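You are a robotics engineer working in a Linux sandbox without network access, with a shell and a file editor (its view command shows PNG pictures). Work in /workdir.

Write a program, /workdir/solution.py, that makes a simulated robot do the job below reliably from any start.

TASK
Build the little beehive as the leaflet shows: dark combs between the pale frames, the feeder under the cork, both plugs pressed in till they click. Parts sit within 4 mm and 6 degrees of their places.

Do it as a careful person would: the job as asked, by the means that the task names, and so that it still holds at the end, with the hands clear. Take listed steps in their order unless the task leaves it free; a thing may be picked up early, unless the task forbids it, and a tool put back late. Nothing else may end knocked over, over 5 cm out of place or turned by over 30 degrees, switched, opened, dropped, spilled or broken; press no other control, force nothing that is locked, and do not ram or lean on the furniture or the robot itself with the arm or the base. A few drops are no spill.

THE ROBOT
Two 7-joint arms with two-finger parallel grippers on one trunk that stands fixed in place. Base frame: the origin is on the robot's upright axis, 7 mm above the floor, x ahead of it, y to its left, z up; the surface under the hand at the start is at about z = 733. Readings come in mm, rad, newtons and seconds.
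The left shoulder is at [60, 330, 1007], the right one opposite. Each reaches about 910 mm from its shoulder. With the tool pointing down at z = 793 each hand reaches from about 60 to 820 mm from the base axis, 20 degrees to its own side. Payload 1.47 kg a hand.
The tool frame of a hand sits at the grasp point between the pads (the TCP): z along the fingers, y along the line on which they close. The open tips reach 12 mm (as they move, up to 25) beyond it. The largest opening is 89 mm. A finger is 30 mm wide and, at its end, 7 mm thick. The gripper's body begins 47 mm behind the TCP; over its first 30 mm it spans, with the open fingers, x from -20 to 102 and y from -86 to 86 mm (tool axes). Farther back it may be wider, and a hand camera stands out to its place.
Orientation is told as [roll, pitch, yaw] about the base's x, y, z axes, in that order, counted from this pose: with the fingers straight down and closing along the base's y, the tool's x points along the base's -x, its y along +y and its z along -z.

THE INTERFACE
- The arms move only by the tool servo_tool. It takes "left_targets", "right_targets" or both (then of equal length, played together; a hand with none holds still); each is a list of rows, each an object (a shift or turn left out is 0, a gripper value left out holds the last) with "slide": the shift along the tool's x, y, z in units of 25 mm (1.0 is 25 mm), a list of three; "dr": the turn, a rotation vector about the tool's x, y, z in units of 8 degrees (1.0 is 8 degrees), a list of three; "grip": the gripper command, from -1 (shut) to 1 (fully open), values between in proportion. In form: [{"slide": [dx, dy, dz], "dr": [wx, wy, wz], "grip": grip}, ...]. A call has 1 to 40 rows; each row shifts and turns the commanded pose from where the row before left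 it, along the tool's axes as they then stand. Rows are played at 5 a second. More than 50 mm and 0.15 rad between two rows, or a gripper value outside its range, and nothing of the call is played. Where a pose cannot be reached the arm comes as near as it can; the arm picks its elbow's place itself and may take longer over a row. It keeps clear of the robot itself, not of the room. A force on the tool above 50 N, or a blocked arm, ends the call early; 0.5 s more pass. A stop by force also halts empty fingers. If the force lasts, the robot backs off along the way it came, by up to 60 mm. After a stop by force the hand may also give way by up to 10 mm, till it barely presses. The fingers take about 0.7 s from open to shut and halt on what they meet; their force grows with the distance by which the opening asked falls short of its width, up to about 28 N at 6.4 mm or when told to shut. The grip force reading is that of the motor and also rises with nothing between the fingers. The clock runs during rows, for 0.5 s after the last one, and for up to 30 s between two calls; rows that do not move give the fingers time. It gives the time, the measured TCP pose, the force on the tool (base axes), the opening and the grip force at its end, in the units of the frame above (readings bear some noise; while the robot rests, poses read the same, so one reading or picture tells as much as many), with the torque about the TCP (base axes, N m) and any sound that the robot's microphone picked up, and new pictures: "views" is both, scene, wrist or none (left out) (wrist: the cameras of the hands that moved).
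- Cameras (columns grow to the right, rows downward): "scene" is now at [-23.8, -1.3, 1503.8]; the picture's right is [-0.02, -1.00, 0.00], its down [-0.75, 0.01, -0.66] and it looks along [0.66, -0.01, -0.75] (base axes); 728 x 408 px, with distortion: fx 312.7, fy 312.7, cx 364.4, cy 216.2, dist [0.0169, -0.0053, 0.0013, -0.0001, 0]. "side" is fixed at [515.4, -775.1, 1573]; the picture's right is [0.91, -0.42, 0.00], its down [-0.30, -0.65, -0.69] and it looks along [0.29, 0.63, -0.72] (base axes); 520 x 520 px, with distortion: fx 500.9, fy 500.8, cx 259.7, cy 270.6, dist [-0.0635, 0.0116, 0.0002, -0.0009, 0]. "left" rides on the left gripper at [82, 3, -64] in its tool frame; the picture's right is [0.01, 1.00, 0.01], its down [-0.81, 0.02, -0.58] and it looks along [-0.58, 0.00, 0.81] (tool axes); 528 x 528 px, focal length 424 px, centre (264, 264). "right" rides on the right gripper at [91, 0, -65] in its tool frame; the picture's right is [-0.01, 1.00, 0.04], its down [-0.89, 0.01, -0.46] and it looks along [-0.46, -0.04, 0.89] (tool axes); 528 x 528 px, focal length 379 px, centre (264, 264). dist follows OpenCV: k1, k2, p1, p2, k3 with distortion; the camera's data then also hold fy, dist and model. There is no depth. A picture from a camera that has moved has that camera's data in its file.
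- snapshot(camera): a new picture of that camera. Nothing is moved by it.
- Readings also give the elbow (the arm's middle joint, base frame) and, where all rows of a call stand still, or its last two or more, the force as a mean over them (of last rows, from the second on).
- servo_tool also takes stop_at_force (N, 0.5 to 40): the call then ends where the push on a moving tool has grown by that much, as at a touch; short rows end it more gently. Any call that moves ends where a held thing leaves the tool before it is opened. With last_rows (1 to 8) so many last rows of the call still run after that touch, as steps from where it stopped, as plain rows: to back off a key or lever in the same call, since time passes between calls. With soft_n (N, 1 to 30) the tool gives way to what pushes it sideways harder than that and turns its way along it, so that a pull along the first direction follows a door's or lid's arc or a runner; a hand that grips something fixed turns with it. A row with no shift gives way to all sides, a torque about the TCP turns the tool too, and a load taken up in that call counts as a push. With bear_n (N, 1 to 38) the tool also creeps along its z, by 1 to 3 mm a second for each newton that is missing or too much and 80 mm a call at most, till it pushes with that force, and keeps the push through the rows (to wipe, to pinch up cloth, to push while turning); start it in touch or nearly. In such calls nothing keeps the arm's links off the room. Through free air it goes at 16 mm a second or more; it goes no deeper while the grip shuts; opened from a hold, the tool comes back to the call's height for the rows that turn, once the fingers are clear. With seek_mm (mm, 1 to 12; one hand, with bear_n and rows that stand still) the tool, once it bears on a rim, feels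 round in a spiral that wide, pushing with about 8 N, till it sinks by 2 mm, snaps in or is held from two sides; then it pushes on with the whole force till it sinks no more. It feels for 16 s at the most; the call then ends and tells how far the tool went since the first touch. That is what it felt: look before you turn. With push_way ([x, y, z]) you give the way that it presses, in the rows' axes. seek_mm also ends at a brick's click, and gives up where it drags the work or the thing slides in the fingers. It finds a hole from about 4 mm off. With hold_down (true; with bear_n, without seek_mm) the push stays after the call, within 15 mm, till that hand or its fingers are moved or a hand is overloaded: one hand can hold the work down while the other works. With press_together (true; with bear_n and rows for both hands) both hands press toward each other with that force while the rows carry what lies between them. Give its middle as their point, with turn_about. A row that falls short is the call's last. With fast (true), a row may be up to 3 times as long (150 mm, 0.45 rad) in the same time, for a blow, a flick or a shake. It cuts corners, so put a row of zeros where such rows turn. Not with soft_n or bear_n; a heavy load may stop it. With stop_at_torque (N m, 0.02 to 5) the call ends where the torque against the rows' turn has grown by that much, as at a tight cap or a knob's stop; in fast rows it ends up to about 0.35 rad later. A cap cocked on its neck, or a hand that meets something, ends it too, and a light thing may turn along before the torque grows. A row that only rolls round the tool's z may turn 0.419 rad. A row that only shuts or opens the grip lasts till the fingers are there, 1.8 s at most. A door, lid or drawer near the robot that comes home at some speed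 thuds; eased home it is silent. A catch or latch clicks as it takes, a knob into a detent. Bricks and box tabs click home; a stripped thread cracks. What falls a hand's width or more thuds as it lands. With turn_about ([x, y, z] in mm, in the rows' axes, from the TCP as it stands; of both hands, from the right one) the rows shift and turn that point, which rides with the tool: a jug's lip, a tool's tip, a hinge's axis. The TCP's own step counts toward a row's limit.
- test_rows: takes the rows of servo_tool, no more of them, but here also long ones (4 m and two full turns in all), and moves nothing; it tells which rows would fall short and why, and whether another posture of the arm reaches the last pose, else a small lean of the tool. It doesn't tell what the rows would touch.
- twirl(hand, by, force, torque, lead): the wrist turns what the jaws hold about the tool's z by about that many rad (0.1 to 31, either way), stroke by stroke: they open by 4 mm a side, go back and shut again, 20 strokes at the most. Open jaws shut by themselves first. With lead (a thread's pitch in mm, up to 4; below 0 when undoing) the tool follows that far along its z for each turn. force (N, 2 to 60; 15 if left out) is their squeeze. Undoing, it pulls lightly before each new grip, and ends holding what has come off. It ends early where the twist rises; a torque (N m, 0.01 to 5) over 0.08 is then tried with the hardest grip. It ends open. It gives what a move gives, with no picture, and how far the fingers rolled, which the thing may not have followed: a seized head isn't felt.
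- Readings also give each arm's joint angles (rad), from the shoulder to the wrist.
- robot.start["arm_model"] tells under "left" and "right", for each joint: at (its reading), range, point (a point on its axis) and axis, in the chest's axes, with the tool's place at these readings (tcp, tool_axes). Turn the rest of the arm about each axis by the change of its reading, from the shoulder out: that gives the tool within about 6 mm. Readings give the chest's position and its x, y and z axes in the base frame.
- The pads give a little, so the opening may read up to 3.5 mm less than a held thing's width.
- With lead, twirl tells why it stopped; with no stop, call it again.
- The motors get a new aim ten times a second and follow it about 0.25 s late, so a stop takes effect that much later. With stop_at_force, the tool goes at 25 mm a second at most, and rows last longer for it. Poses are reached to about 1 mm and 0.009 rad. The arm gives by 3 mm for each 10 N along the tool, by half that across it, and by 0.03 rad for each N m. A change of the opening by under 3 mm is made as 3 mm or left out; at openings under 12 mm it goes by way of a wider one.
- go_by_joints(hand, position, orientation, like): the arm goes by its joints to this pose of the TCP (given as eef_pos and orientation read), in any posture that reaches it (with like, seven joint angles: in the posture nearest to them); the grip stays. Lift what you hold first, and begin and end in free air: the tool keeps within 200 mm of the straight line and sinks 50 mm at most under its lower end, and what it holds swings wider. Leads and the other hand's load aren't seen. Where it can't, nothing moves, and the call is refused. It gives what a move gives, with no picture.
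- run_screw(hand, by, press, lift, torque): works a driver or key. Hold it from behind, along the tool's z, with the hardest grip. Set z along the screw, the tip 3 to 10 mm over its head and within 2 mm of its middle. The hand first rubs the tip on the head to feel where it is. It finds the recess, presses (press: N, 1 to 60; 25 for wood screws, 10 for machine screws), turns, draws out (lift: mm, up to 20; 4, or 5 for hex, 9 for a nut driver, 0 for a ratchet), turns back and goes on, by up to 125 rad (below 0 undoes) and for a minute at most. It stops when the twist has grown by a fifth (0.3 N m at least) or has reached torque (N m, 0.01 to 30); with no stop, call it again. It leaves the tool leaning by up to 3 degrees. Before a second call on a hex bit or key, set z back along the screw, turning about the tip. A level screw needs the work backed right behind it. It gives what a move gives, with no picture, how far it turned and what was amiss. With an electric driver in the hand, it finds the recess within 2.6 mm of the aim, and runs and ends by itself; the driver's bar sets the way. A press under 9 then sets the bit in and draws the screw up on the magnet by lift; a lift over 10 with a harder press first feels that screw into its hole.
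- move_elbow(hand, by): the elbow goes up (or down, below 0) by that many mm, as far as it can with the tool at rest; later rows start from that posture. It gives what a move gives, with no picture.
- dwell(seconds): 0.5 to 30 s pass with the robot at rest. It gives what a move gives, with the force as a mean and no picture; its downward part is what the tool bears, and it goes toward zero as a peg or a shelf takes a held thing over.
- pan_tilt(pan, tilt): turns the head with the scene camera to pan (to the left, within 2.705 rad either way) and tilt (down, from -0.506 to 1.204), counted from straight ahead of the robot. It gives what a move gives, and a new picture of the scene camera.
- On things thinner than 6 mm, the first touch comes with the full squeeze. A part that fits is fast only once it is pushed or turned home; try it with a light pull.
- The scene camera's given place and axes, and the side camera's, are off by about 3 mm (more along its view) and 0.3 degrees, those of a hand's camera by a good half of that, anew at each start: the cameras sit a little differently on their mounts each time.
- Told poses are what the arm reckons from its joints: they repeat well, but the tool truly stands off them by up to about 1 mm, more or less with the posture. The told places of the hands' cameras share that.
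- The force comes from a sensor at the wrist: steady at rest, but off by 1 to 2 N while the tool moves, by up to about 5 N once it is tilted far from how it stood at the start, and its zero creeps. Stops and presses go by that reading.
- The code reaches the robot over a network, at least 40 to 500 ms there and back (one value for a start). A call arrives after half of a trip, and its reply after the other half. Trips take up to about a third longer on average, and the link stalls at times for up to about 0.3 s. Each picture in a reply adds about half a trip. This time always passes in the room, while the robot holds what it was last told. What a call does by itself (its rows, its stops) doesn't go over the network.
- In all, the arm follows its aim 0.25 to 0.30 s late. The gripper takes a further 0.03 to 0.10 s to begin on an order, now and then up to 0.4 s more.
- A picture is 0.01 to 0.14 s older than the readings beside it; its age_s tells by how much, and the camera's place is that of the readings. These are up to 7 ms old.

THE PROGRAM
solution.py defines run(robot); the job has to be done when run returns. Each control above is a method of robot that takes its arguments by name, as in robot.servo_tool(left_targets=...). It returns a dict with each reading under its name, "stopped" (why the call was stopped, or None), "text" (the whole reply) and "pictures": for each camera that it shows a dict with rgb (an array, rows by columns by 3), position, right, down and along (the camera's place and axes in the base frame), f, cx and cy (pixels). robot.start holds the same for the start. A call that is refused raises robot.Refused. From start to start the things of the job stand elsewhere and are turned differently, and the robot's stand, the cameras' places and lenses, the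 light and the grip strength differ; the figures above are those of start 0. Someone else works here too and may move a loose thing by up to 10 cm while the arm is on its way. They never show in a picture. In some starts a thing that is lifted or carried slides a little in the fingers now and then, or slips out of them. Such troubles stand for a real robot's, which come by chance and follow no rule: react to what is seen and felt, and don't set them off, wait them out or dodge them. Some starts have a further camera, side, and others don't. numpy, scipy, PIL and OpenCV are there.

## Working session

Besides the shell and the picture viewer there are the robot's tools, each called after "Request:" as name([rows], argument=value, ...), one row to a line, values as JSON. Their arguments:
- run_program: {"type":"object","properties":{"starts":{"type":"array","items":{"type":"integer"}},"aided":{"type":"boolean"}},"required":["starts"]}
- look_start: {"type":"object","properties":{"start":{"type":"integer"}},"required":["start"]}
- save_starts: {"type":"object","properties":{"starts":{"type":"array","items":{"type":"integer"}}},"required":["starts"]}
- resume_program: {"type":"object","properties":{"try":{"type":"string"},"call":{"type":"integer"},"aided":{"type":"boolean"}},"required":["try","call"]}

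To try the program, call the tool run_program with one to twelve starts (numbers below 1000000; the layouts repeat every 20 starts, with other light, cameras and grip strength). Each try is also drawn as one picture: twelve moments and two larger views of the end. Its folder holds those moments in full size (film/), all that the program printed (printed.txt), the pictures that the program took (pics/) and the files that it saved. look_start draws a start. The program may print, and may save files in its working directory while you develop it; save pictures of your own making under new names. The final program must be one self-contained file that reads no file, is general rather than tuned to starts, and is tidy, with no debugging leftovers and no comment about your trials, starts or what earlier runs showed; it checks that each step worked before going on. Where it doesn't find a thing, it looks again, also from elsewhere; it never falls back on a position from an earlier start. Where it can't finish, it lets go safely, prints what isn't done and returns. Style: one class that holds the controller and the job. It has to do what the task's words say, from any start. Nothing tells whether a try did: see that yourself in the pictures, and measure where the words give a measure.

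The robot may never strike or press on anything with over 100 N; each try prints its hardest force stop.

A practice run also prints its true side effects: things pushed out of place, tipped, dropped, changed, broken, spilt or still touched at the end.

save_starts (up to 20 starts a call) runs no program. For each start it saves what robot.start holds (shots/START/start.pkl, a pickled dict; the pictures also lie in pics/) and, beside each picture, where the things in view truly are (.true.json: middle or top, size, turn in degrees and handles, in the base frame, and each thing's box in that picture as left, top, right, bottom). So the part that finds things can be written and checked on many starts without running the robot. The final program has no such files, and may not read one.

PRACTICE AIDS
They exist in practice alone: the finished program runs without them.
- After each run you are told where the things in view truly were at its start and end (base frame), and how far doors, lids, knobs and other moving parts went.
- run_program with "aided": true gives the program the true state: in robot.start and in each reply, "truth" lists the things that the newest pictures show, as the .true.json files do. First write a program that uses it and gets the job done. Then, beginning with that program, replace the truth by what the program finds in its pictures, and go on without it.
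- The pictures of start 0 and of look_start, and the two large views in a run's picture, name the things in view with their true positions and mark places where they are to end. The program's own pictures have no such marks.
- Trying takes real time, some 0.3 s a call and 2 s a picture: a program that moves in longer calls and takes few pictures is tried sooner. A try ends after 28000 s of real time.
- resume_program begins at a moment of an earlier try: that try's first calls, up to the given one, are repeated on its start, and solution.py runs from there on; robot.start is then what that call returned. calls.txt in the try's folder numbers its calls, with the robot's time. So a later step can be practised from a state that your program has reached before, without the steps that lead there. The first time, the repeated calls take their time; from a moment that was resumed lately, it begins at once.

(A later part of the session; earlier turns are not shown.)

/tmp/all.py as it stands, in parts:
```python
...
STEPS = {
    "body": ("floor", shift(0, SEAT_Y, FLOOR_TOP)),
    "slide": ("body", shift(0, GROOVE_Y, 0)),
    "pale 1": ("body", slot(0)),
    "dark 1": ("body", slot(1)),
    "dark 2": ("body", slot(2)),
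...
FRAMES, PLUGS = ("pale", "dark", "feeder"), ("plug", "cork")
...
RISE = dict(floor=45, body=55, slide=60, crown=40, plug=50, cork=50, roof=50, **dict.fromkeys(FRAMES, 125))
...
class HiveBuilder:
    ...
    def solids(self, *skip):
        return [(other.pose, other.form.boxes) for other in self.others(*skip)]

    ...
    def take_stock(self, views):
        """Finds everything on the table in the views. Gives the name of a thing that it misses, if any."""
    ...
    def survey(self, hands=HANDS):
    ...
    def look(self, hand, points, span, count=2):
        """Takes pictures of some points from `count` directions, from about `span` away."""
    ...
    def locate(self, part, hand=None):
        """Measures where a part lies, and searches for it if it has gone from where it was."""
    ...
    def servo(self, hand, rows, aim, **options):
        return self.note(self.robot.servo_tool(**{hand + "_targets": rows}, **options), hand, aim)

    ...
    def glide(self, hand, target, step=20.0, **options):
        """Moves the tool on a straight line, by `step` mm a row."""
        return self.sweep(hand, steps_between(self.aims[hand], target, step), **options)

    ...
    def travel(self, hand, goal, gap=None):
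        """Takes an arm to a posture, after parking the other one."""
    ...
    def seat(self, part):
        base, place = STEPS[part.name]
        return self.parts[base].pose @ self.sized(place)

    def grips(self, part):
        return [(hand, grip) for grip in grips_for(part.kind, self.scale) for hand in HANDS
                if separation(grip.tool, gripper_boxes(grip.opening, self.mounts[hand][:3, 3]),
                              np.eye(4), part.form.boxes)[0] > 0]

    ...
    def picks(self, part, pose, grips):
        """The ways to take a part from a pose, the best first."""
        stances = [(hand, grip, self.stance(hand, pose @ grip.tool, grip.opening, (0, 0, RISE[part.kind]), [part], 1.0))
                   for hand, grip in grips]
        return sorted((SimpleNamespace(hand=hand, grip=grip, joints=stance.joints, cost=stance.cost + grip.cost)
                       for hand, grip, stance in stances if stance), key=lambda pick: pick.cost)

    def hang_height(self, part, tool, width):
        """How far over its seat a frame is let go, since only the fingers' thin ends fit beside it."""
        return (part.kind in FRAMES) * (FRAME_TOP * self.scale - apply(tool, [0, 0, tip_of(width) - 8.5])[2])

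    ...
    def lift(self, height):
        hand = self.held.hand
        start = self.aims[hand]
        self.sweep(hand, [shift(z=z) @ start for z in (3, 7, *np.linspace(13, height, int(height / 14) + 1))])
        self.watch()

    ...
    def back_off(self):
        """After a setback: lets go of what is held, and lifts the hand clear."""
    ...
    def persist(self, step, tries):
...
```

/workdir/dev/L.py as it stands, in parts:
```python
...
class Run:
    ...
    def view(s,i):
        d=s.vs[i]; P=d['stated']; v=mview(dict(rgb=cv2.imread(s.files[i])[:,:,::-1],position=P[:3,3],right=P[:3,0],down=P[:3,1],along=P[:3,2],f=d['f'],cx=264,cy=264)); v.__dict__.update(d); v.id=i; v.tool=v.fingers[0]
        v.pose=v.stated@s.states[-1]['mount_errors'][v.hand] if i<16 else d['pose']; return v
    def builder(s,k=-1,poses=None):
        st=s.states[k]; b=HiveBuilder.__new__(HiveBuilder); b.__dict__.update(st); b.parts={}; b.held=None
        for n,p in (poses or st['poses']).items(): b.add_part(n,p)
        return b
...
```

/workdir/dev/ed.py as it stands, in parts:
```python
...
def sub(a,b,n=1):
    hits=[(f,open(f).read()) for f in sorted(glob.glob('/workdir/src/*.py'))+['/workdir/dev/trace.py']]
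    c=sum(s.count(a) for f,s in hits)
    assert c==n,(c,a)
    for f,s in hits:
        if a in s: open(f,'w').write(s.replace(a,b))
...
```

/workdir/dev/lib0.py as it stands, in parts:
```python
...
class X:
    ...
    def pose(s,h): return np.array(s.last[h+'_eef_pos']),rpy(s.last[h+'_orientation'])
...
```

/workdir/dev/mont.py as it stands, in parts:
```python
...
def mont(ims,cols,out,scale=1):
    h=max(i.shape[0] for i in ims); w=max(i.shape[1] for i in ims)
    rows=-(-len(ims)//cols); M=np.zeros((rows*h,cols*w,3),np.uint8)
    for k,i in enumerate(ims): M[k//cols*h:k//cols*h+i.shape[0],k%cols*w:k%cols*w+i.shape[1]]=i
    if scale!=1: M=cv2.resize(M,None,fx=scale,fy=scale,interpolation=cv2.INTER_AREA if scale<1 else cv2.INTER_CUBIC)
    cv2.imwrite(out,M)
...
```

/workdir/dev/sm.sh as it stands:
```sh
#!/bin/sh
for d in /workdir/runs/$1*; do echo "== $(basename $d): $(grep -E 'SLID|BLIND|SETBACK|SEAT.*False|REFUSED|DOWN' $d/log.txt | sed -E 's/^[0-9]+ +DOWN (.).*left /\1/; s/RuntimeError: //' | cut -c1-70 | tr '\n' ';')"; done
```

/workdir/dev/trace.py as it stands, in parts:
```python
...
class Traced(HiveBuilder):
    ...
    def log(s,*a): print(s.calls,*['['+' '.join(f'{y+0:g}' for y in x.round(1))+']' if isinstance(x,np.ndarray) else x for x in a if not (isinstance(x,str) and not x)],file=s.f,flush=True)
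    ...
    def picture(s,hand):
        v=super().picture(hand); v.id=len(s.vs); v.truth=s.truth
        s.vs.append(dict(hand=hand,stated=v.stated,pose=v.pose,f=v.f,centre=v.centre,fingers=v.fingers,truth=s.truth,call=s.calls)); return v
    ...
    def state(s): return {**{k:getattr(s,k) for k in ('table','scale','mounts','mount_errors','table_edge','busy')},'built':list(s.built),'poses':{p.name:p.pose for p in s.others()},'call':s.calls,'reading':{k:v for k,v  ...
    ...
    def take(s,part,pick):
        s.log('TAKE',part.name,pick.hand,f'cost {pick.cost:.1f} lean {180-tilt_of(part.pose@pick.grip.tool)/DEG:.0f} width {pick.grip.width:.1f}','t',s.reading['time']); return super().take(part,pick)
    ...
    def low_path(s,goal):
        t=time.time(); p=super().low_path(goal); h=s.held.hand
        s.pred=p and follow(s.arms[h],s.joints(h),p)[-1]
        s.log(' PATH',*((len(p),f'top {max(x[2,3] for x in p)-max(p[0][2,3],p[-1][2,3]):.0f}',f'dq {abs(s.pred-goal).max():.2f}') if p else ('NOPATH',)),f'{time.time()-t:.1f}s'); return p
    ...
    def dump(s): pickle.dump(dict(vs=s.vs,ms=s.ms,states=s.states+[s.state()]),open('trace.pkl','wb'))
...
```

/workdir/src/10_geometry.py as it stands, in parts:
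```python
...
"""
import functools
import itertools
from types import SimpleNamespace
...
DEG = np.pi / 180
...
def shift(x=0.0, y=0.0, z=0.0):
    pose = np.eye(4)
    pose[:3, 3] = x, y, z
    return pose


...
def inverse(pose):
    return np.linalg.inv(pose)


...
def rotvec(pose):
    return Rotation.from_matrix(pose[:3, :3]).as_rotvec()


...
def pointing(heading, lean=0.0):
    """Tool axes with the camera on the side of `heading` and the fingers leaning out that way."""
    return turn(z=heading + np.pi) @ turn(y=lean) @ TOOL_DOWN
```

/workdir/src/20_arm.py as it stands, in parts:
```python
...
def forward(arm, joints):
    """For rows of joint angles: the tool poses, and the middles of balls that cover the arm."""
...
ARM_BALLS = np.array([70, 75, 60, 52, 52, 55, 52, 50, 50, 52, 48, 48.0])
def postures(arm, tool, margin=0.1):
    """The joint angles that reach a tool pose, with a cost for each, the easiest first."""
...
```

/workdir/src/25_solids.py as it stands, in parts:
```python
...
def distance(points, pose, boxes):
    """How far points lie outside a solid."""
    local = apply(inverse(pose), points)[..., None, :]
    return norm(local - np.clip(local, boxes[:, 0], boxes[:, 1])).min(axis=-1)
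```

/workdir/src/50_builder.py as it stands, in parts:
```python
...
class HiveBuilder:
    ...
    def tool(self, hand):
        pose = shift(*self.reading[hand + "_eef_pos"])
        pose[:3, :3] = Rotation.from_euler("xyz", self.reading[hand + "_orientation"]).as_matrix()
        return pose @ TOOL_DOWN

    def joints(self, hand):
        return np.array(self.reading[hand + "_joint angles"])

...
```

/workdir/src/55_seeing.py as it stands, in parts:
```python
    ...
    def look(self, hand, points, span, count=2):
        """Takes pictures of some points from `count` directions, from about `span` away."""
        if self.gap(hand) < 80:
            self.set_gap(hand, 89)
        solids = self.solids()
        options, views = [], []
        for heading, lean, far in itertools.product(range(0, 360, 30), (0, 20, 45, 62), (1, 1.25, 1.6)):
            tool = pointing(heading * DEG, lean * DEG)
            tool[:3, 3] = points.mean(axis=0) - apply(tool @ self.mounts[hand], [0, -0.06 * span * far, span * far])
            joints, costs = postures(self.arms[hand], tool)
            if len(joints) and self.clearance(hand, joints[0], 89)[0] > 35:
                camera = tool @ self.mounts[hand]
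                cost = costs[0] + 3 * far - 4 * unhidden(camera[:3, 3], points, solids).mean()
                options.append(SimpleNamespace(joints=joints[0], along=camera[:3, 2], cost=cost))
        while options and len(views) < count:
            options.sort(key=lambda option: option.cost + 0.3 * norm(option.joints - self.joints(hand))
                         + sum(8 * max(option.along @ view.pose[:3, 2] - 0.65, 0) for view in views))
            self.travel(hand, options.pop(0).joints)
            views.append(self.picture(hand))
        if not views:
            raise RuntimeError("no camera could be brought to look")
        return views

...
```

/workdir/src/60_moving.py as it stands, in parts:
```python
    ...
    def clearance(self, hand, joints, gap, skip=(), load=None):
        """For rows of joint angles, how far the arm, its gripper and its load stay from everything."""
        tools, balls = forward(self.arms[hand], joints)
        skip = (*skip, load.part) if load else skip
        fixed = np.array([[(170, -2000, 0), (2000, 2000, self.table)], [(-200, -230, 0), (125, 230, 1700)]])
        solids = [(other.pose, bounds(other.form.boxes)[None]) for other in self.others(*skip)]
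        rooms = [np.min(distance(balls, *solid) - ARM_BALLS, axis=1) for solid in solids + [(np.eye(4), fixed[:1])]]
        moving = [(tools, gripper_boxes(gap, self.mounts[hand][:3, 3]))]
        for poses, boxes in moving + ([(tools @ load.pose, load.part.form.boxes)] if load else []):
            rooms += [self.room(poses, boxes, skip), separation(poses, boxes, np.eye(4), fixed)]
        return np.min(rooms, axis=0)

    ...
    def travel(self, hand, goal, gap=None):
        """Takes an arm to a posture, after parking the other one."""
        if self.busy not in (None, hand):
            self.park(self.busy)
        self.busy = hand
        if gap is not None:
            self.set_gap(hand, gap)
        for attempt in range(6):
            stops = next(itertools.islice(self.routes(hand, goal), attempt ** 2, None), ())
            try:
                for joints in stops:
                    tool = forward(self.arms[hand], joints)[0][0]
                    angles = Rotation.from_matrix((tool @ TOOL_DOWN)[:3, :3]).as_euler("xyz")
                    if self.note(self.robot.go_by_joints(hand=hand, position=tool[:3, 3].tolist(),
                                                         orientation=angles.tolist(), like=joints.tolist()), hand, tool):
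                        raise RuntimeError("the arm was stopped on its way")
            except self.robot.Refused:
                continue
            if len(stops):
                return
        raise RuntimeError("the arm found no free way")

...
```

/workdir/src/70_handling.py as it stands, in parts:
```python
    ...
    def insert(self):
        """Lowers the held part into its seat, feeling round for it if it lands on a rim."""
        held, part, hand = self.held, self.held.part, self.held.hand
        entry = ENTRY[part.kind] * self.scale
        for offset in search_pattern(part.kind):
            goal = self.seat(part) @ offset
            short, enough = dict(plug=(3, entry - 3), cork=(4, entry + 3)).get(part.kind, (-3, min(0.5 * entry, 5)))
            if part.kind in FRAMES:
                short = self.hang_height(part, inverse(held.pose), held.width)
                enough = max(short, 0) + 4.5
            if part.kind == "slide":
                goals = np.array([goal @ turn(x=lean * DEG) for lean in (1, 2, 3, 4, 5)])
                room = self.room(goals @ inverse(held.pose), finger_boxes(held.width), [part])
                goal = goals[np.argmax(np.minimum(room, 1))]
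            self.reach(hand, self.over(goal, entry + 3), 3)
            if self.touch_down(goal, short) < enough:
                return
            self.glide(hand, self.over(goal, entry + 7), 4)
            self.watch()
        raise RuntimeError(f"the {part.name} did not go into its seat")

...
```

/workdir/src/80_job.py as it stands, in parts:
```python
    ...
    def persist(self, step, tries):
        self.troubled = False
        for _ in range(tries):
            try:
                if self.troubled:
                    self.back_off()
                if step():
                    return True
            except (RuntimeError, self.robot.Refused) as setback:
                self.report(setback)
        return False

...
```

```bash
cd /workdir; awk '/TAKE feeder/{f=1} f' runs/024_start16/log.txt | grep -v " \. g[lr] " | cut -c1-170 | head -48;  awk '/TAKE feeder/{f=1} f' runs/024_start16/log.txt | grep "DOWN\|SETB\|TAKE\|SLID" | cut -c1-80 | tr '\n' ';'
```

```text
273 TAKE feeder right cost 0.1 lean 0 width 18.4 t 453.3
274    . sr [0 0 0] at [541.8 -311.7 902.3] F [-0.5 -0.6 -1.2] g 29.5 off [0.2 -0.4 0.3 0.1]
277    . sr [0 0 85] at [666.7 -304.7 898.5] F [-0.3 -0.1 -0.3] g 29.5 off [0.7 0 0 0.1]
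278   m162 feeder v95+0 q 0.64 w 0.60 n 206 d [0.5 0 0 0 0 -0.1] err -0.5 -0.6 0.3 tilt 0.0/0
279    . sr [0 0 40] stop6 at [666.3 -304.4 858.5] F [-0.1 0 -0.4] g 29.5 off [0.3 0.3 0 0]
280   m163 feeder v96+0 q 0.59 w 0.53 n 200 d [0.3 0.2 0 0 0 -0.1] err -0.8 -0.5 0.3 tilt 0.0/0
281    . sr [0 0 0] at [666.3 -304.4 858.9] F [0 -0.1 0] g 18.0 off [0.3 0.3 0.4 0.1]
282   m164 feeder held v97+0 q 0.60 w 0.53 n 133 d [-0.1 -0.3 0 -0.1 0.1 -0.2] err 0.1 -0.9 0.3 tilt 0.2/0
283    . sr [0 0 -125] at [666 -304.6 983.4] F [0 -0.3 -1] g 18.0 off [0 0.1 -0.1 0]
284   m165 feeder held v98+0 q 0.55 w 0.31 n 155 d [0.1 -0.1 0 -0.1 -1.1 0] err -1.1 0.5 -0.2 tilt 1.2/0
284   m166 feeder held v98+0 q 0.60 w 0.40 n 155 d [0.3 -0.1 -1 0 -0.7 0.1] err -1.0 0.4 -1.2 tilt 0.7/0
284   m167 feeder held v98+0 q 0.61 w 0.39 n 155 d [0.5 -0.1 -1.3 0 -0.9 0.1] err -1.3 0.5 -1.5 tilt 0.9/0
284  PATH 18 top 11 dq 0.36 0.1s
285    . sr [-108.8 -308.8 -18.2] at [397.1 -58 1002.3] F [-0.1 -0.1 -0.9] g 18.0 off [-0.4 0.5 0.2 0.3]
286   m168 feeder held v99+0 q 0.62 w 0.55 n 160 d [-0.2 0.2 0 -1.4 1.3 0] err -1.1 0.1 -0.3 tilt 1.4/1
286   m169 feeder held v99+0 q 0.64 w 0.57 n 159 d [-0.1 0.3 -0.3 -1.5 1.2 0] err -1.2 -0.0 -0.6 tilt 1.5/1
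286   m170 feeder held v99+0 q 0.65 w 0.57 n 160 d [-0.2 0.3 -0.2 -1.6 1.3 0] err -1.2 0.1 -0.5 tilt 1.6/1
286  PRED [0.1 0 -0.1 0 -0.1 0 0.1]
287    . sr [0.2 -0.7 -0.4] at [397.3 -58 1003] F [-0.2 0 -0.9] g 18.0 off [0.4 0.2 0.5 0.4]
288    . sr [0.6 -2.6 99.3] stop6 at [397.7 -58.9 902.5] F [-0.1 -0.3 -0.7] g 18.0 off [0.8 -0.7 -0.7 0.2]
289   m171 feeder held v100+0 q 0.64 w 0.58 n 147 d [0.1 -0.5 0 0.1 -0.2 -0.1] err -1.0 -0.7 -0.1 tilt 0.6/2
289   m172 feeder held v100+0 q 0.64 w 0.57 n 147 d [0.1 -0.5 0 0.1 -0.2 -0.1] err -0.9 -0.6 -0.1 tilt 0.6/2
289   m173 feeder held v100+0 q 0.63 w 0.53 n 148 d [0.1 -0.5 -0.1 0.1 -0.2 -0.1] err -1.0 -0.8 -0.2 tilt 0.7/2
289   m174 body v100+0 q 0.59 w 0.56 n 182 d [-0.1 0.1 0 0 0 0] err 0.2 -0.5 0.7 tilt 0.3/0
290    . sr [0.1 0.2 7] at [397.9 -58.7 895.2] F [0 0 -0.6] g 18.0 off [0.7 -0.5 -1 0.3]
291    . sr [0.1 -0.5 19.1] stop5 at [397.4 -58.8 884.6] F [-1 0 -0.2] g 18.0 TOUCH off [0.2 -0.6 7.5 0.3]
291  DOWN feeder left 7.1
292    . sr [0.5 0.1 -15.6] at [397.8 -58.4 900.7] F [-0.3 -0.2 -0.8] g 18.0 off [0.6 -0.2 0.5 0.4]
293   m175 feeder held v101+0 q 0.64 w 0.58 n 144 d [-0.1 0 0 0.4 -1.1 0.1] err -0.8 -1.0 -0.9 tilt 1.7/2
293   m176 feeder held v101+0 q 0.63 w 0.59 n 142 d [0.1 -0.1 -0.3 0.7 -1.3 0.1] err -0.7 -1.4 -1.2 tilt 2.1/2
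293   m177 feeder held v101+0 q 0.65 w 0.55 n 141 d [0.1 -0.1 -0.4 1.4 -1.3 0.2] err -0.1 -1.6 -1.2 tilt 2.5/2
294    . sr [-0.4 0.1 4] at [397.7 -59.3 896] F [-0.2 -0.3 -0.9] g 18.0 off [0.4 -0.7 -0.2 0.3]
295    . sr [-0.3 -0.3 19.1] stop5 at [397.1 -57.9 883.9] F [-2.8 0.6 0.2] g 18.0 TOUCH off [-0.2 0.7 6.8 0.3]
295  DOWN feeder left 6.4
296    . sr [-0.5 0.7 -16.3] at [398.5 -59.5 900.1] F [0 -0.3 -1.1] g 18.0 off [1.2 -0.9 -0.1 0.3]
297   m178 feeder held v102+0 q 0.64 w 0.55 n 141 d [0.1 0 0 0.5 0 0.1] err -0.7 -0.9 -0.5 tilt 0.9/1
297   m179 feeder held v102+0 q 0.65 w 0.58 n 141 d [0.1 -0.1 -0.1 0.9 -0.1 0.1] err -0.4 -1.1 -0.5 tilt 1.3/1
297   m180 feeder held v102+0 q 0.66 w 0.58 n 141 d [0.3 -0.1 -0.2 1 -0.2 0.1] err -0.4 -1.3 -0.7 tilt 1.4/1
298    . sr [1.2 0.1 4] at [398.6 -58.9 895.9] F [-0.3 0 -0.9] g 18.0 off [0.8 -1.4 -0.3 0.2]
299    . sr [1.2 -1.1 -0.3] at [397.8 -57.3 897.4] F [-0.2 0.1 -0.7] g 18.0 off [0 0.2 1.2 0.4]
300    . sr [-0.3 -0.2 19.1] stop5 at [397.9 -56.6 892.1] F [-0.3 -0.5 0.2] g 18.0 TOUCH off [0.1 0.9 15 0.3]
300  DOWN feeder left 14.6
301    . sr [-0.7 0.2 -8.1] at [398.5 -57.8 900.5] F [-0.2 0 -0.9] g 18.0 off [0.7 -0.3 0.3 0.5]
302   m181 feeder held v103+0 q 0.66 w 0.56 n 139 d [0 -0.1 0 0.6 0.1 0] err -0.4 -1.1 -1.1 tilt 0.6/0
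302   m182 feeder held v103+0 q 0.66 w 0.53 n 140 d [0 -0.1 0 0.7 0.1 0] err -0.3 -1.1 -1.1 tilt 0.7/0
302   m183 feeder held v103+0 q 0.64 w 0.50 n 140 d [0 -0.1 0 0.7 0.1 0] err -0.3 -1.0 -1.0 tilt 0.7/0
303    . sr [-2.4 0.3 4] at [398 -59.8 896.6] F [-0.2 -0.2 -0.8] g 18.0 off [0.5 0 0.4 0.5]
304    . sr [-0.3 0 19.1] stop5 at [398.4 -60 891.8] F [-0.5 0 -0.2] g 18.0 TOUCH off [0.9 -0.2 14.7 0.9]
273 TAKE feeder right cost 0.1 lean 0 width 18.4 t 453.3;291  DOWN feeder left 7.1;295  DOWN feeder left 6.4;300  DOWN feeder left 14.6;304  DOWN feeder left 14.3;308  DOWN feeder left 14.1;312  DOWN feeder left 14.6;316  DOWN feeder left 11.9;318 SLID feeder [-0.1 0.2 2.8 -0.5 -0.1 -0.1];320  DOWN feeder left 8.1;324  DOWN feeder left 14.1;328  DOWN feeder left 9.3;332  DOWN feeder left 13.8;336  DOWN feeder left 14.6;341  DOWN feeder left 14.1;346  DOWN feeder left 15.1;350  DOWN feeder left 13.1;354  DOWN feeder left 14.5;358  DOWN feeder left 13.5;363  DOWN feeder left 14.7;367  DOWN feeder left 13.5;372  DOWN feeder left 15.8;377  DOWN feeder left 14.7;382  DOWN feeder left 15.1;384 SETBACK the feeder did not go into its seat;397 TAKE feeder left cost 1.2 lean 0 width 18.4 t 617.4;405 SETBACK the fingers missed the feeder;457 SETBACK the feeder was not found;465 TAKE feeder left cost 1.2 lean 0 width 18.4 t 724.0;473 SETBACK the fingers missed the feeder;484 TAKE feeder left cost 2.1 lean 0 width 18.4 t 756.6;491 SETBACK the fingers missed the feeder;
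```

```bash
cd /workdir; awk '/TAKE pale 2/{f=1} f' runs/024_start15/log.txt | grep -v " \. g[lr] " | cut -c1-170 | head -24; ls runs/024_start15 runs/024_start15/film; for d in runs/024* runs/016* runs/015* runs/014*; do grep -h -B3 "SETBACK.*slipped" $d/log.txt | grep -v " m[0-9]" | tail -n 100 | grep -B1 SETBACK | cut -c1-140 | sed "s/^/$(basename $d) /"; done | grep -v '\-\-'
```

```text
242 TAKE pale 2 right cost 0.1 lean 0 width 18.4 t 396.3
243    . sr [0 0 0] at [592.8 -469.3 989.2] F [0 0.1 0] g 28.8 off [-0.1 0.1 0.2 0.3]
245    . sr [0 0 85] at [593.3 -459.3 909.6] F [0.3 0.2 0.1] g 28.8 off [0.1 -0.1 0 0.2]
246   m148 pale 2 v86+0 q 0.57 w 0.53 n 106 d [-0.1 0.4 0 0 0 0.1] err 1.1 1.2 -0.1 tilt 0.0/0
247    . sr [0 0 40] stop6 at [593.1 -459.4 869.3] F [0 0.2 -0.1] g 28.8 off [-0.1 -0.2 -0.3 0.2]
248   m149 pale 2 v87+0 q 0.55 w 0.51 n 91 d [-0.3 0.2 0 0 0 -0.1] err 0.9 1.0 -0.1 tilt 0.0/0
249    . sr [0 0 0] at [593.3 -459.4 869.7] F [0.2 0.1 0.2] g 18.0 off [0.1 -0.2 0.1 0.2]
250   m150 pale 2 held v88+0 q 0.57 w 0.59 n 50 d [-0.1 0.1 0 0.1 0.3 0] err 0.4 1.1 -0.1 tilt 0.4/0
251    . sr [0 0 -125] at [592.6 -459.7 994.6] F [0.1 0.2 -0.4] g 18.0 off [-0.6 -0.5 0 0.2]
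252   m151 pale 2 held v89+0 q 0.51 w 0.51 n 79 d [-0.1 -0.3 0 0 0.7 0] err 0.4 0.9 0.8 tilt 0.5/0
252   m152 pale 2 held v89+0 q 0.57 w 0.44 n 78 d [0.1 -0.2 -2.7 0.1 0.6 0.3] err 0.1 0.8 -1.9 tilt 0.3/0
252   m153 pale 2 held v89+0 q 0.59 w 0.44 n 79 d [0.2 -0.3 -1.5 0 0.8 0.1] err 0.1 0.9 -0.7 tilt 0.5/0
252 SLID pale 2 [-0.1 -0.2 2.7 -0.1 0.6 -0.3]
252  PATH 22 top 8 dq 0.35 0.1s
253    . sr [-258.3 -434.2 -20.5] at [563.5 -323 994.6] F [0 0.3 0.1] g 0.0 the held thing left the tool off [78.7 -357.9 -21.6 7.1]
253 SETBACK the pale 2 slipped out of the fingers
254    . sr [0 0 0] at [563.3 -322.7 994.5] F [0 0.1 -0.1] g 88.9 off [-0.2 0.3 -0.1 0]
258   m154 body v90+1 q 0.71 w 0.71 n 860 d [0.5 0.7 0 0 0 -0.1] err 0.4 0.7 -0.4 tilt 0.1/0
262   m155 pale 2 v92+1 q 0.18 w 0.13 n 439 d [-1.6 -4.2 0 0 0 0.1] err -28.5 -117.4 75.1 tilt 0.3/81 UNSURE
272   m156 pale 2 v94+3 q 0.00 w 0.00 n 0 d [0 0 0 0 0 0] err -208.0 -317.0 -33.0 tilt 0.0/0 UNSURE
272   m157 pale 2 v94+3 q 0.20 w 0.24 n 30 d [0.7 0 -0.1 0 0 0.1] err -354.3 -210.0 -62.0 tilt 0.0/81 UNSURE
272   m158 pale 2 v94+3 q 0.29 w 0.27 n 160 d [3.2 1.3 -0.5 0 0 -0.8] err -267.8 -388.7 -62.5 tilt 0.0/81 UNSURE
272   m159 pale 2 v94+3 q 0.25 w 0.23 n 170 d [2.5 -2.9 0.1 0 0 2.5] err -260.5 -376.9 -61.9 tilt 0.0/81 UNSURE
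307   m160 pale 2 v98+15 q 0.26 w 0.20 n 819 d [-3.8 1.4 -0.4 0 0 -1.5] err 301.2 235.4 -62.4 tilt 0.0/81 UNSURE
runs/024_start15:
calls.txt
film
film.png
log.txt
pics
printed.txt
solution.py
trace.pkl

runs/024_start15/film:
00_0s.png
01_23s.png
02_73s.png
03_95s.png
04_129s.png
05_164s.png
06_233s.png
07_296s.png
08_369s.png
09_459s.png
10_635s.png
11_725s.png
024_start12 73    . sr [150.9 -546.3 44.7] at [767.8 -180.1 983.5] F [-0.5 0.1 0.5] g 0.0 the held thing left the tool {'heard': 'thud'} off [417.8 -185
024_start12 73 SETBACK the body slipped out of the fingers
024_start15 253    . sr [-258.3 -434.2 -20.5] at [563.5 -323 994.6] F [0 0.3 0.1] g 0.0 the held thing left the tool off [78.7 -357.9 -21.6 7.1]
024_start15 253 SETBACK the pale 2 slipped out of the fingers
024_start19 228    . sr [0 0 -125] at [605 -278.5 981.9] F [-0.3 0 -0.1] g 0.0 the held thing left the tool off [-0.2 0.1 -20.1 0.2]
024_start19 228 SETBACK the pale 2 slipped out of the fingers
024_start5 287    . sr [0 0 -125] at [679.2 -189.5 919.6] F [0.1 -0.2 0] g 0.0 the held thing left the tool off [-0.7 0 -58.9 0.1]
024_start5 287 SETBACK the feeder slipped out of the fingers
024_start5 337    . sr [-193.7 149.3 -286.7] at [799.1 -41.7 884.5] F [0.3 -0.7 1.2] g 0.0 the held thing left the tool off [369.2 -37.5 -44.8 65.3]
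024_start5 337 SETBACK the crown slipped out of the fingers
024_start8 473    . sl [35.4 0 -35.4] at [818.8 296.6 861.5] F [0.1 -0.9 0.7] g 0.0 the held thing left the tool off [-0.3 0.1 -1.8 0.1]
024_start8 473 SETBACK the roof slipped out of the fingers
016_start0 253    . sr [0 0 -113] at [724.9 -362.1 864.8] F [-0.2 0.4 -0.2] g 0.0 the held thing left the tool off [-0.5 0 -111.4 0.2]
016_start0 253 SETBACK RuntimeError: the dark 2 slipped out of the fingers
016_start0 271    . sr [0 0 -113] at [725.9 -361.7 909.4] F [0.3 -0.1 -0.5] g 0.0 the held thing left the tool off [-0.4 0.4 -66.8 0]
016_start0 271 SETBACK RuntimeError: the dark 2 slipped out of the fingers
016_start10 72    . gr at [842.1 -405.4 1096.8] F [-0.2 0.1 -0.8] g 0.0 the held thing left the tool {'heard': 'thud', 'stopped (right hand)': 'the held
016_start10 72 SETBACK RuntimeError: the body slipped out of the fingers
016_start8 436    . gl at [697 59.1 1002.9] F [-0.6 -2.8 0.5] g 22.1 DQ 0.91 the held thing left the tool {'heard': 'thud', 'stopped (left hand)': 'the
016_start8 436 SETBACK RuntimeError: the roof slipped out of the fingers
014_start3 47    . sr [14.5 -37.8 0] at [370.4 -41.1 789.7] F [0 0.1 0.1] g 0.0 the held thing left the tool off [-0.3 -0.4 0.8 0.3]
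014_start3 47 SETBACK RuntimeError: the floor slipped out of the fingersgrep: warning: stray \ before -
```

```bash
cd /workdir
sed -n 80,200p dev/L.py | cut -c1-260; cat dev/mont.py; ls runs/024_start15/pics | sed -n '186,200p'
```

```text
    return B,vs,tr
def cropat(v,P,items,k=3,size=(300,300)):
    return cv2.getRectSubPix(draw(v,items,k),size,tuple(k*project(v,apply(inverse(v.pose),P))))
def stock(s):
    st,B=pickle.load(open(f'/workdir/dev/stock/{s}.pkl','rb')); b=HiveBuilder(SimpleNamespace(start=st)); b.__dict__.update(B)
    for p in list(b.parts.values()):
        if p.kind!='leaflet': b.add_part(p.name,p.pose)
    return b
def plan_image(B,extra=(),k=.3):
    im=np.full((int(1000*k),int(1500*k),3),255,np.uint8); px=lambda P:np.int32(np.c_[750-P[:,1],1150-P[:,0]]*k)
    cv2.polylines(im,[px(B.table_edge)],True,(0,160,0))
    for M,bx,c in [(p.pose,p.form.boxes,(90,90,90)) for p in B.others()]+list(extra):
        for b in bx: cv2.polylines(im,[cv2.convexHull(px(apply(M,list(itertools.product(*b.T)))).copy())],True,c)
    return im
def rundir(tag): return sorted(glob.glob(f'/workdir/runs/*start{tag}') if str(tag).isdigit() else glob.glob(f'/workdir/runs/{tag}'))[-1]
class Run:
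    def __init__(s,tag):
        s.d=rundir(tag); s.__dict__.update(pickle.load(open(s.d+'/trace.pkl','rb')))
        s.files=sorted(glob.glob(s.d+'/pics/*.png'),key=lambda f:int(f.split('/')[-1].split('_')[0])); s.files=[f for f in s.files if '/000_' not in f][-len(s.vs):]
    def view(s,i):
        d=s.vs[i]; P=d['stated']; v=mview(dict(rgb=cv2.imread(s.files[i])[:,:,::-1],position=P[:3,3],right=P[:3,0],down=P[:3,1],along=P[:3,2],f=d['f'],cx=264,cy=264)); v.__dict__.update(d); v.id=i; v.tool=v.fingers[0]
        v.pose=v.stated@s.states[-1]['mount_errors'][v.hand] if i<16 else d['pose']; return v
    def builder(s,k=-1,poses=None):
        st=s.states[k]; b=HiveBuilder.__new__(HiveBuilder); b.__dict__.update(st); b.parts={}; b.held=None
        for n,p in (poses or st['poses']).items(): b.add_part(n,p)
        return b
    def redo(s,k,spread=None,guess=None):
        m=s.ms[k]; b=s.builder(poses=m['poses']); p=b.parts.get(m['name']) or b.add_part(m['name'])
        return b.match(p,[s.view(i) for i in m['views']],m['guess'] if guess is None else guess,spread or m['spread'],m['pivot'])
    def show(s,k,zoom=1,pose=None):
        m=s.ms[k]; b=s.builder(poses=m['poses']); p=b.parts.get(m['name']) or b.add_part(m['name']); ims=[]
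        for i in m['views'][:4]:
            v=s.view(i); im=draw(v,[(p.form,m['pose'] if pose is None else pose,[(o.pose,o.form.boxes) for o in b.others(p)]+[v.fingers])],zoom); cv2.putText(im,f"m{k} v{i} {m['name']} {m['q']:.2f}",(4,16),0,.55,(255,255,255),2); ims.append(im)
        return ims
def six(M): return np.r_[M[:3,3], rotvec(M)/DEG]
import sys,pickle,cv2,numpy as np
def load(f):
    if f.endswith('.pkl'): return pickle.load(open(f,'rb'))['rgb'][:,:,::-1].copy()
    return cv2.imread(f)
def mont(ims,cols,out,scale=1):
    h=max(i.shape[0] for i in ims); w=max(i.shape[1] for i in ims)
    rows=-(-len(ims)//cols); M=np.zeros((rows*h,cols*w,3),np.uint8)
    for k,i in enumerate(ims): M[k//cols*h:k//cols*h+i.shape[0],k%cols*w:k%cols*w+i.shape[1]]=i
    if scale!=1: M=cv2.resize(M,None,fx=scale,fy=scale,interpolation=cv2.INTER_AREA if scale<1 else cv2.INTER_CUBIC)
    cv2.imwrite(out,M)
if __name__=='__main__':
    mont([load(f) for f in sys.argv[4:]],int(sys.argv[2]),sys.argv[1],float(sys.argv[3]))
287_right.png
289_right.json
289_right.png
294_right.json
294_right.png
296_right.json
296_right.png
298_right.json
298_right.png
300_right.json
300_right.png
302_right.json
302_right.png
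304_right.json
304_right.png
```

```bash
cd /workdir/dev; python3 -c "
from L import *
r=Run('024_start15'); mont([r.view(i).rgb[:,:,::-1].copy() for i in (92,93,94,95,96,97)],3,'../v/a.png',.85)"
```

```text
(no output)
```

View /workdir/v/a.png

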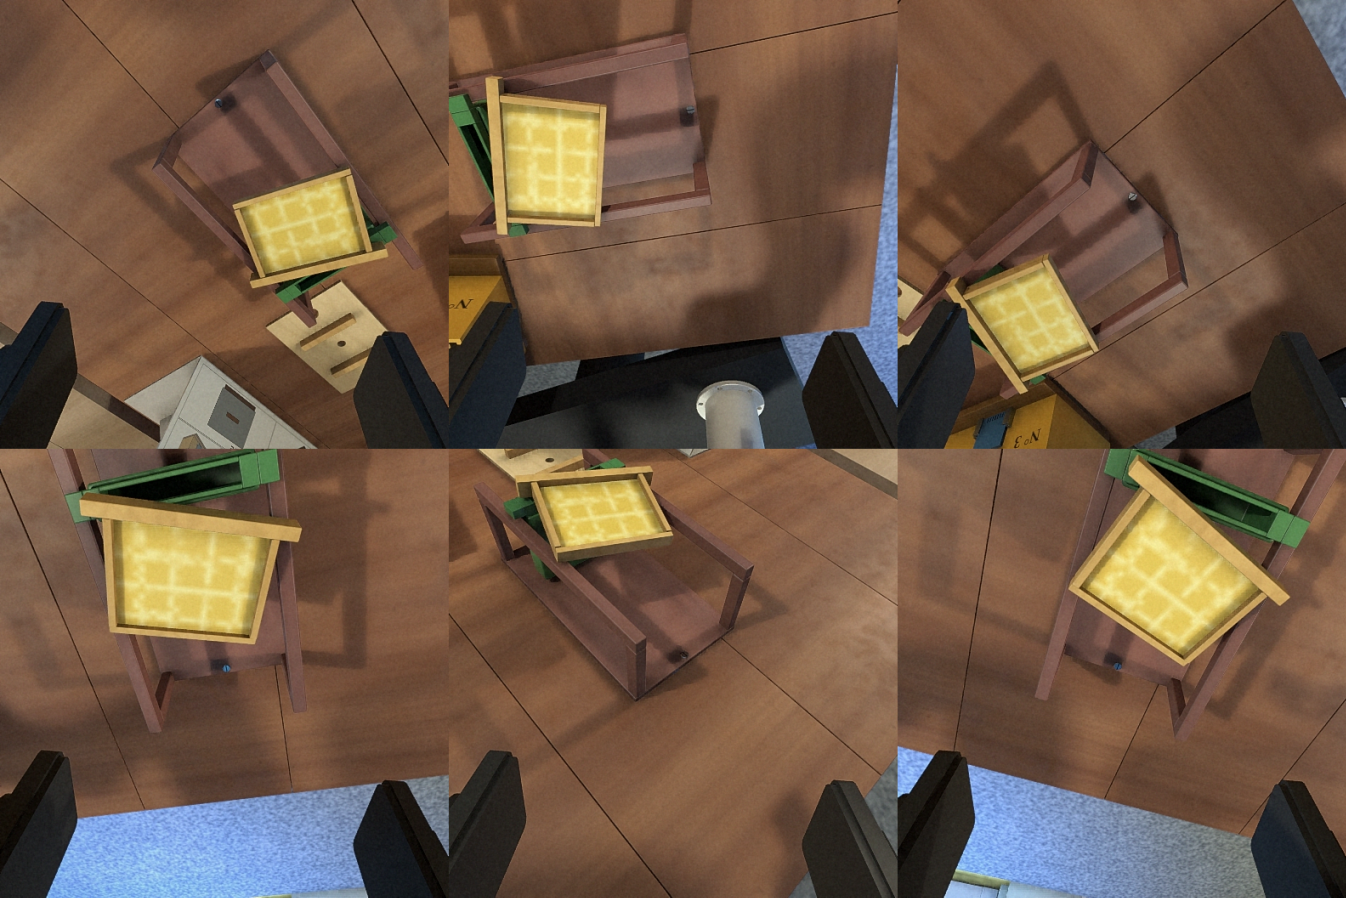

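```bash
cd /workdir; grep -h "SLID" runs/024*/log.txt runs/016*/log.txt | awk '{print $3}' | sort | uniq -c; grep "SLID \(slide\|plug\|cork\)" runs/024*/log.txt runs/016*/log.txt | cut -c6-100; grep -h "DOWN \(pale\|dark\|feeder\)" runs/024*/log.txt | sed -E 's/^[0-9]+ +DOWN (.).*left /\1/' | tr '\n' ' '; cat runs/024_start15/calls.txt | sed -n '250,254p' | cut -c1-150
```

```text
      6 body
      2 cork
      4 crown
      7 dark
      5 feeder
     10 pale
      3 plug
      2 roof
     12 slide
024_start16/log.txt:104 SLID slide [7.9 -0.6 -5.1 0.3 -3.5 0]
024_start16/log.txt:107 SLID slide [-4.9 0.3 3.9 -0.1 3 -0.1]
024_start18/log.txt:103 SLID slide [-2.1 0.8 1.3 0.2 1.1 0.1]
024_start8/log.txt:365 SLID plug [0 0.2 0.3 -0.4 2.5 0]
016_start0/log.txt:102 SLID slide [-3.1 1.3 0.4 0.2 0.2 -0.4]
016_start0/log.txt:106 SLID slide [0.8 0.9 2.9 0.3 2.6 0.8]
016_start0/log.txt:161 SLID slide [1.8 1.6 5.4 1.3 1.5 0.4]
016_start11/log.txt:124 SLID slide [-3.3 0.3 1.7 -0.1 1.1 0]
016_start11/log.txt:395 SLID plug [-2.9 0.6 3.6 3.1 2.3 0]
016_start13/log.txt:386 SLID cork [-0.8 0.2 1.6 1.2 1.9 0]
016_start14/log.txt:104 SLID slide [-0.9 -0.2 3.3 -0.1 0.9 0.1]
016_start2/log.txt:107 SLID slide [-1.8 -0.3 1.1 0.2 1.9 0.2]
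016_start2/log.txt:386 SLID plug [-2.9 -0.3 3.1 0.4 1.1 0]
016_start2/log.txt:442 SLID cork [-1.7 0 2.6 0.8 -2.1 0]
016_start5/log.txt:105 SLID slide [6.8 -0.6 -3.9 0.3 -3 0.3]
016_start8/log.txt:104 SLID slide [-1.1 1 7.2 -0.2 2.3 -0.1]
016_start8/log.txt:115 SLID slide [1.2 0 5 -0.1 1.2 -0.1]
p16.6 p7.3 d4.8 d4.3 d5.1 p5.0 f1.6 p6.6 d1.5 d4.2 d4.3 p3.4 d5.0 d3.3 d3.8 p3.3 f7.1 f6.4 f14.6 f14.3 f14.1 f14.6 f11.9 f8.1 f14.1 f9.3 f13.8 f14.6 f14.1 f15.1 f13.1 f14.5 f13.5 f14.7 f13.5 f15.8 f14.7 f15.1 p6.7 d3.5 d0.8 d15.5 d5.4 d3.7 p4.1 f1.6 p0.4 d4.5 d4.8 d4.4 p4.4 f2.6 p5.4 d6.2 d6.1 d16.6 d6.2 p1.7 f2.9 p6.5 d4.2 d4.2 d3.9 p4.7 f1.2 250 407.0 s snapshot
251 410.0 s servo_tool
252 410.2 s snapshot
253 412.5 s servo_tool
254 414.2 s servo_tool
```

```bash
cd /workdir/dev; cat ed.py build.sh; python3 - <<'E'
from L import *
import re
# where were the refused goals?  print wrist-ball distances to the trunk for look options in 024_12
r=Run('024_start12'); b=r.builder(-2); b.reading=r.states[-2]['reading']
for h in (0,60,90,120,300,330,30):
  for lean in (20,45):
    t=shift(300,-51,1010)@pointing(h*DEG,lean*DEG); j,c=postures(b.arms['left'],t)
    if len(j): print(h,lean,c[0].round(1),forward(b.arms['left'],j[0])[1][0][[4,6]].round(0).tolist())
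E
```

```text
import glob
def sub(a,b,n=1):
    hits=[(f,open(f).read()) for f in sorted(glob.glob('/workdir/src/*.py'))+['/workdir/dev/trace.py']]
    c=sum(s.count(a) for f,s in hits)
    assert c==n,(c,a)
    for f,s in hits:
        if a in s: open(f,'w').write(s.replace(a,b))
def func(name,new):
    """replace a def (method or function) in src by name"""
    import re
    done=0
    for f in sorted(glob.glob('/workdir/src/*.py')):
        L=open(f).read().split('\n')
        for i,l in enumerate(L):
            m=re.match(r'( {0,4})def '+name+r'\(',l)
            if m:
                ind=len(m.group(1)); j=i+1
                while j<len(L) and (not L[j].strip() or len(L[j])-len(L[j].lstrip())>ind): j+=1
                while not L[j-1].strip(): j-=1
                new_l=new.strip('\n').split('\n') if new.strip() else []
                L[i:j+(0 if new_l else 1)]=new_l; open(f,'w').write('\n'.join(L)); done+=1; break
    assert done==1,(name,done)
#!/bin/sh
cd /workdir && cat src/[1-8]*.py > solution.py
[ -n "$1" ] && cat "$@" >> solution.py
python3 -c "import ast;ast.parse(open('/workdir/solution.py').read())"
0 20 0.0 [[143.0, 135.0, 1291.0], [196.0, 22.0, 1235.0]]
0 45 0.2 [[105.0, 137.0, 1266.0], [138.0, 23.0, 1197.0]]
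60 20 0.0 [[180.0, 64.0, 1303.0], [231.0, -55.0, 1259.0]]
60 45 0.1 [[150.0, -19.0, 1271.0], [186.0, -142.0, 1223.0]]
90 20 0.0 [[199.0, 42.0, 1303.0], [264.0, -72.0, 1265.0]]
90 45 0.1 [[207.0, -57.0, 1261.0], [264.0, -178.0, 1232.0]]
120 20 1.2 [[180.0, 5.0, 1289.0], [285.0, -80.0, 1266.0]]
120 45 1.2 [[243.0, -74.0, 1243.0], [340.0, -171.0, 1235.0]]
300 20 0.0 [[154.0, 185.0, 1278.0], [219.0, 82.0, 1216.0]]
300 45 0.0 [[124.0, 232.0, 1219.0], [178.0, 142.0, 1131.0]]
330 20 0.0 [[142.0, 168.0, 1282.0], [202.0, 60.0, 1222.0]]
330 45 0.2 [[103.0, 201.0, 1241.0], [167.0, 107.0, 1165.0]]
30 20 0.0 [[157.0, 97.0, 1299.0], [206.0, -21.0, 1249.0]]
30 45 0.1 [[118.0, 52.0, 1274.0], [141.0, -68.0, 1213.0]]
```

View /workdir/runs/024_start12/film/10_635s.png

```text
The path /workdir/runs/024_start12/film/10_635s.png does not exist. Please provide a valid path.
```

```bash
cd /workdir/dev; python3 - <<'E'
from ed import *
sub('''        rooms = [np.min(distance(balls, *solid) - ARM_BALLS, axis=1) for solid in solids + [(np.eye(4), fixed[:1])]]
''','''        solids.append((np.eye(4), np.array([fixed[0], [(-200, -110, 0), (100, 110, 1700)]])))
        rooms = [np.min(distance(balls, *solid) - ARM_BALLS, axis=1) for solid in solids]
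''')
sub('''            self.travel(hand, options.pop(0).joints)
            views.append(self.picture(hand))
''','''            with contextlib.suppress(LookupError):
                self.travel(hand, options.pop(0).joints)
                views.append(self.picture(hand))
''')
sub('import functools\n','import contextlib\nimport functools\n')
sub('raise RuntimeError("the arm found no free way")','raise LookupError("the arm found no free way")')
sub('except (RuntimeError, self.robot.Refused)','except (RuntimeError, LookupError, self.robot.Refused)')
sub('''                short = self.hang_height(part, inverse(held.pose), held.width)
                enough = max(short, 0) + 4.5
''','''                short, enough = self.hang_height(part, inverse(held.pose), held.width), 9.5
''')
E
cat > drops.py <<'E'


class Dropper(Traced):
    def go(s):
        rnd=np.random.default_rng(int(abs(s.reading['left_eef_pos'][0])*10)); s.drops=[]
        s.take_stock(s.survey()); s.persist(s.bring_floor,4)
        for name in STEPS:
            p=s.parts[name]
            if name=='roof': break
            if name in('body',) or (p.kind in FRAMES and rnd.random()<.3):
                if s.persist(functools.partial(s.add,p),3): s.built.append(name)
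                elif name=='body': return
                continue
            if name=='crown':
                p.keep=p.pose; continue
            def one():
                s.locate(p); goal=s.seat(p) if p.kind not in PLUGS else s.parts['body'].pose@shift(0,0,135)
                ways=[k for k in s.picks(p,p.pose,s.grips(p))[:20] if s.put(p,k.hand,k.grip,goal)]
                s.take(p,ways[0]); s.lift(RISE[p.kind]); h=s.held
                put=s.put(p,h.hand,SimpleNamespace(tool=inverse(h.pose),width=h.width),goal,s.joints(h.hand)); path=s.low_path(put.joints)
                n=int(rnd.uniform(0.05,1 if p.kind in FRAMES else .8)*len(path)); path=(path+[path[-1]]*3)[:n+2][:40]
                ch=inverse([s.aims[h.hand],*path[:-1]])@path
                rows=[dict(slide=(c[:3,3]/25).tolist(),dr=(rotvec(c)/(8*DEG)).tolist()) for c in ch]; rows[-2]['grip']=(h.width+6)/44.5-1
                s.held=None; s.servo(h.hand,rows,path[-1]); at=s.tool(h.hand)@h.pose; p.pose=None
                s.glide(h.hand,shift(z=40)@s.aims[h.hand])
                vs=s.look(h.hand,np.array([[*at[:2,3],s.table+40]]),380,6)
                s.states.append(s.state()); s.states[-1].update(drop=name,at=at,views=[v.id for v in vs]); return True
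            try: s.persist(one,1)
            except Exception as e: s.log(traceback.format_exc())
            if s.held: s.back_off()
def run(robot):
    b=Dropper(robot)
    try: b.go()
    except Exception: print(traceback.format_exc()[-600:])
    b.dump()
E
cd ..; sh dev/build.sh dev/trace.py dev/drops.py; nproc
```

```text
2
```

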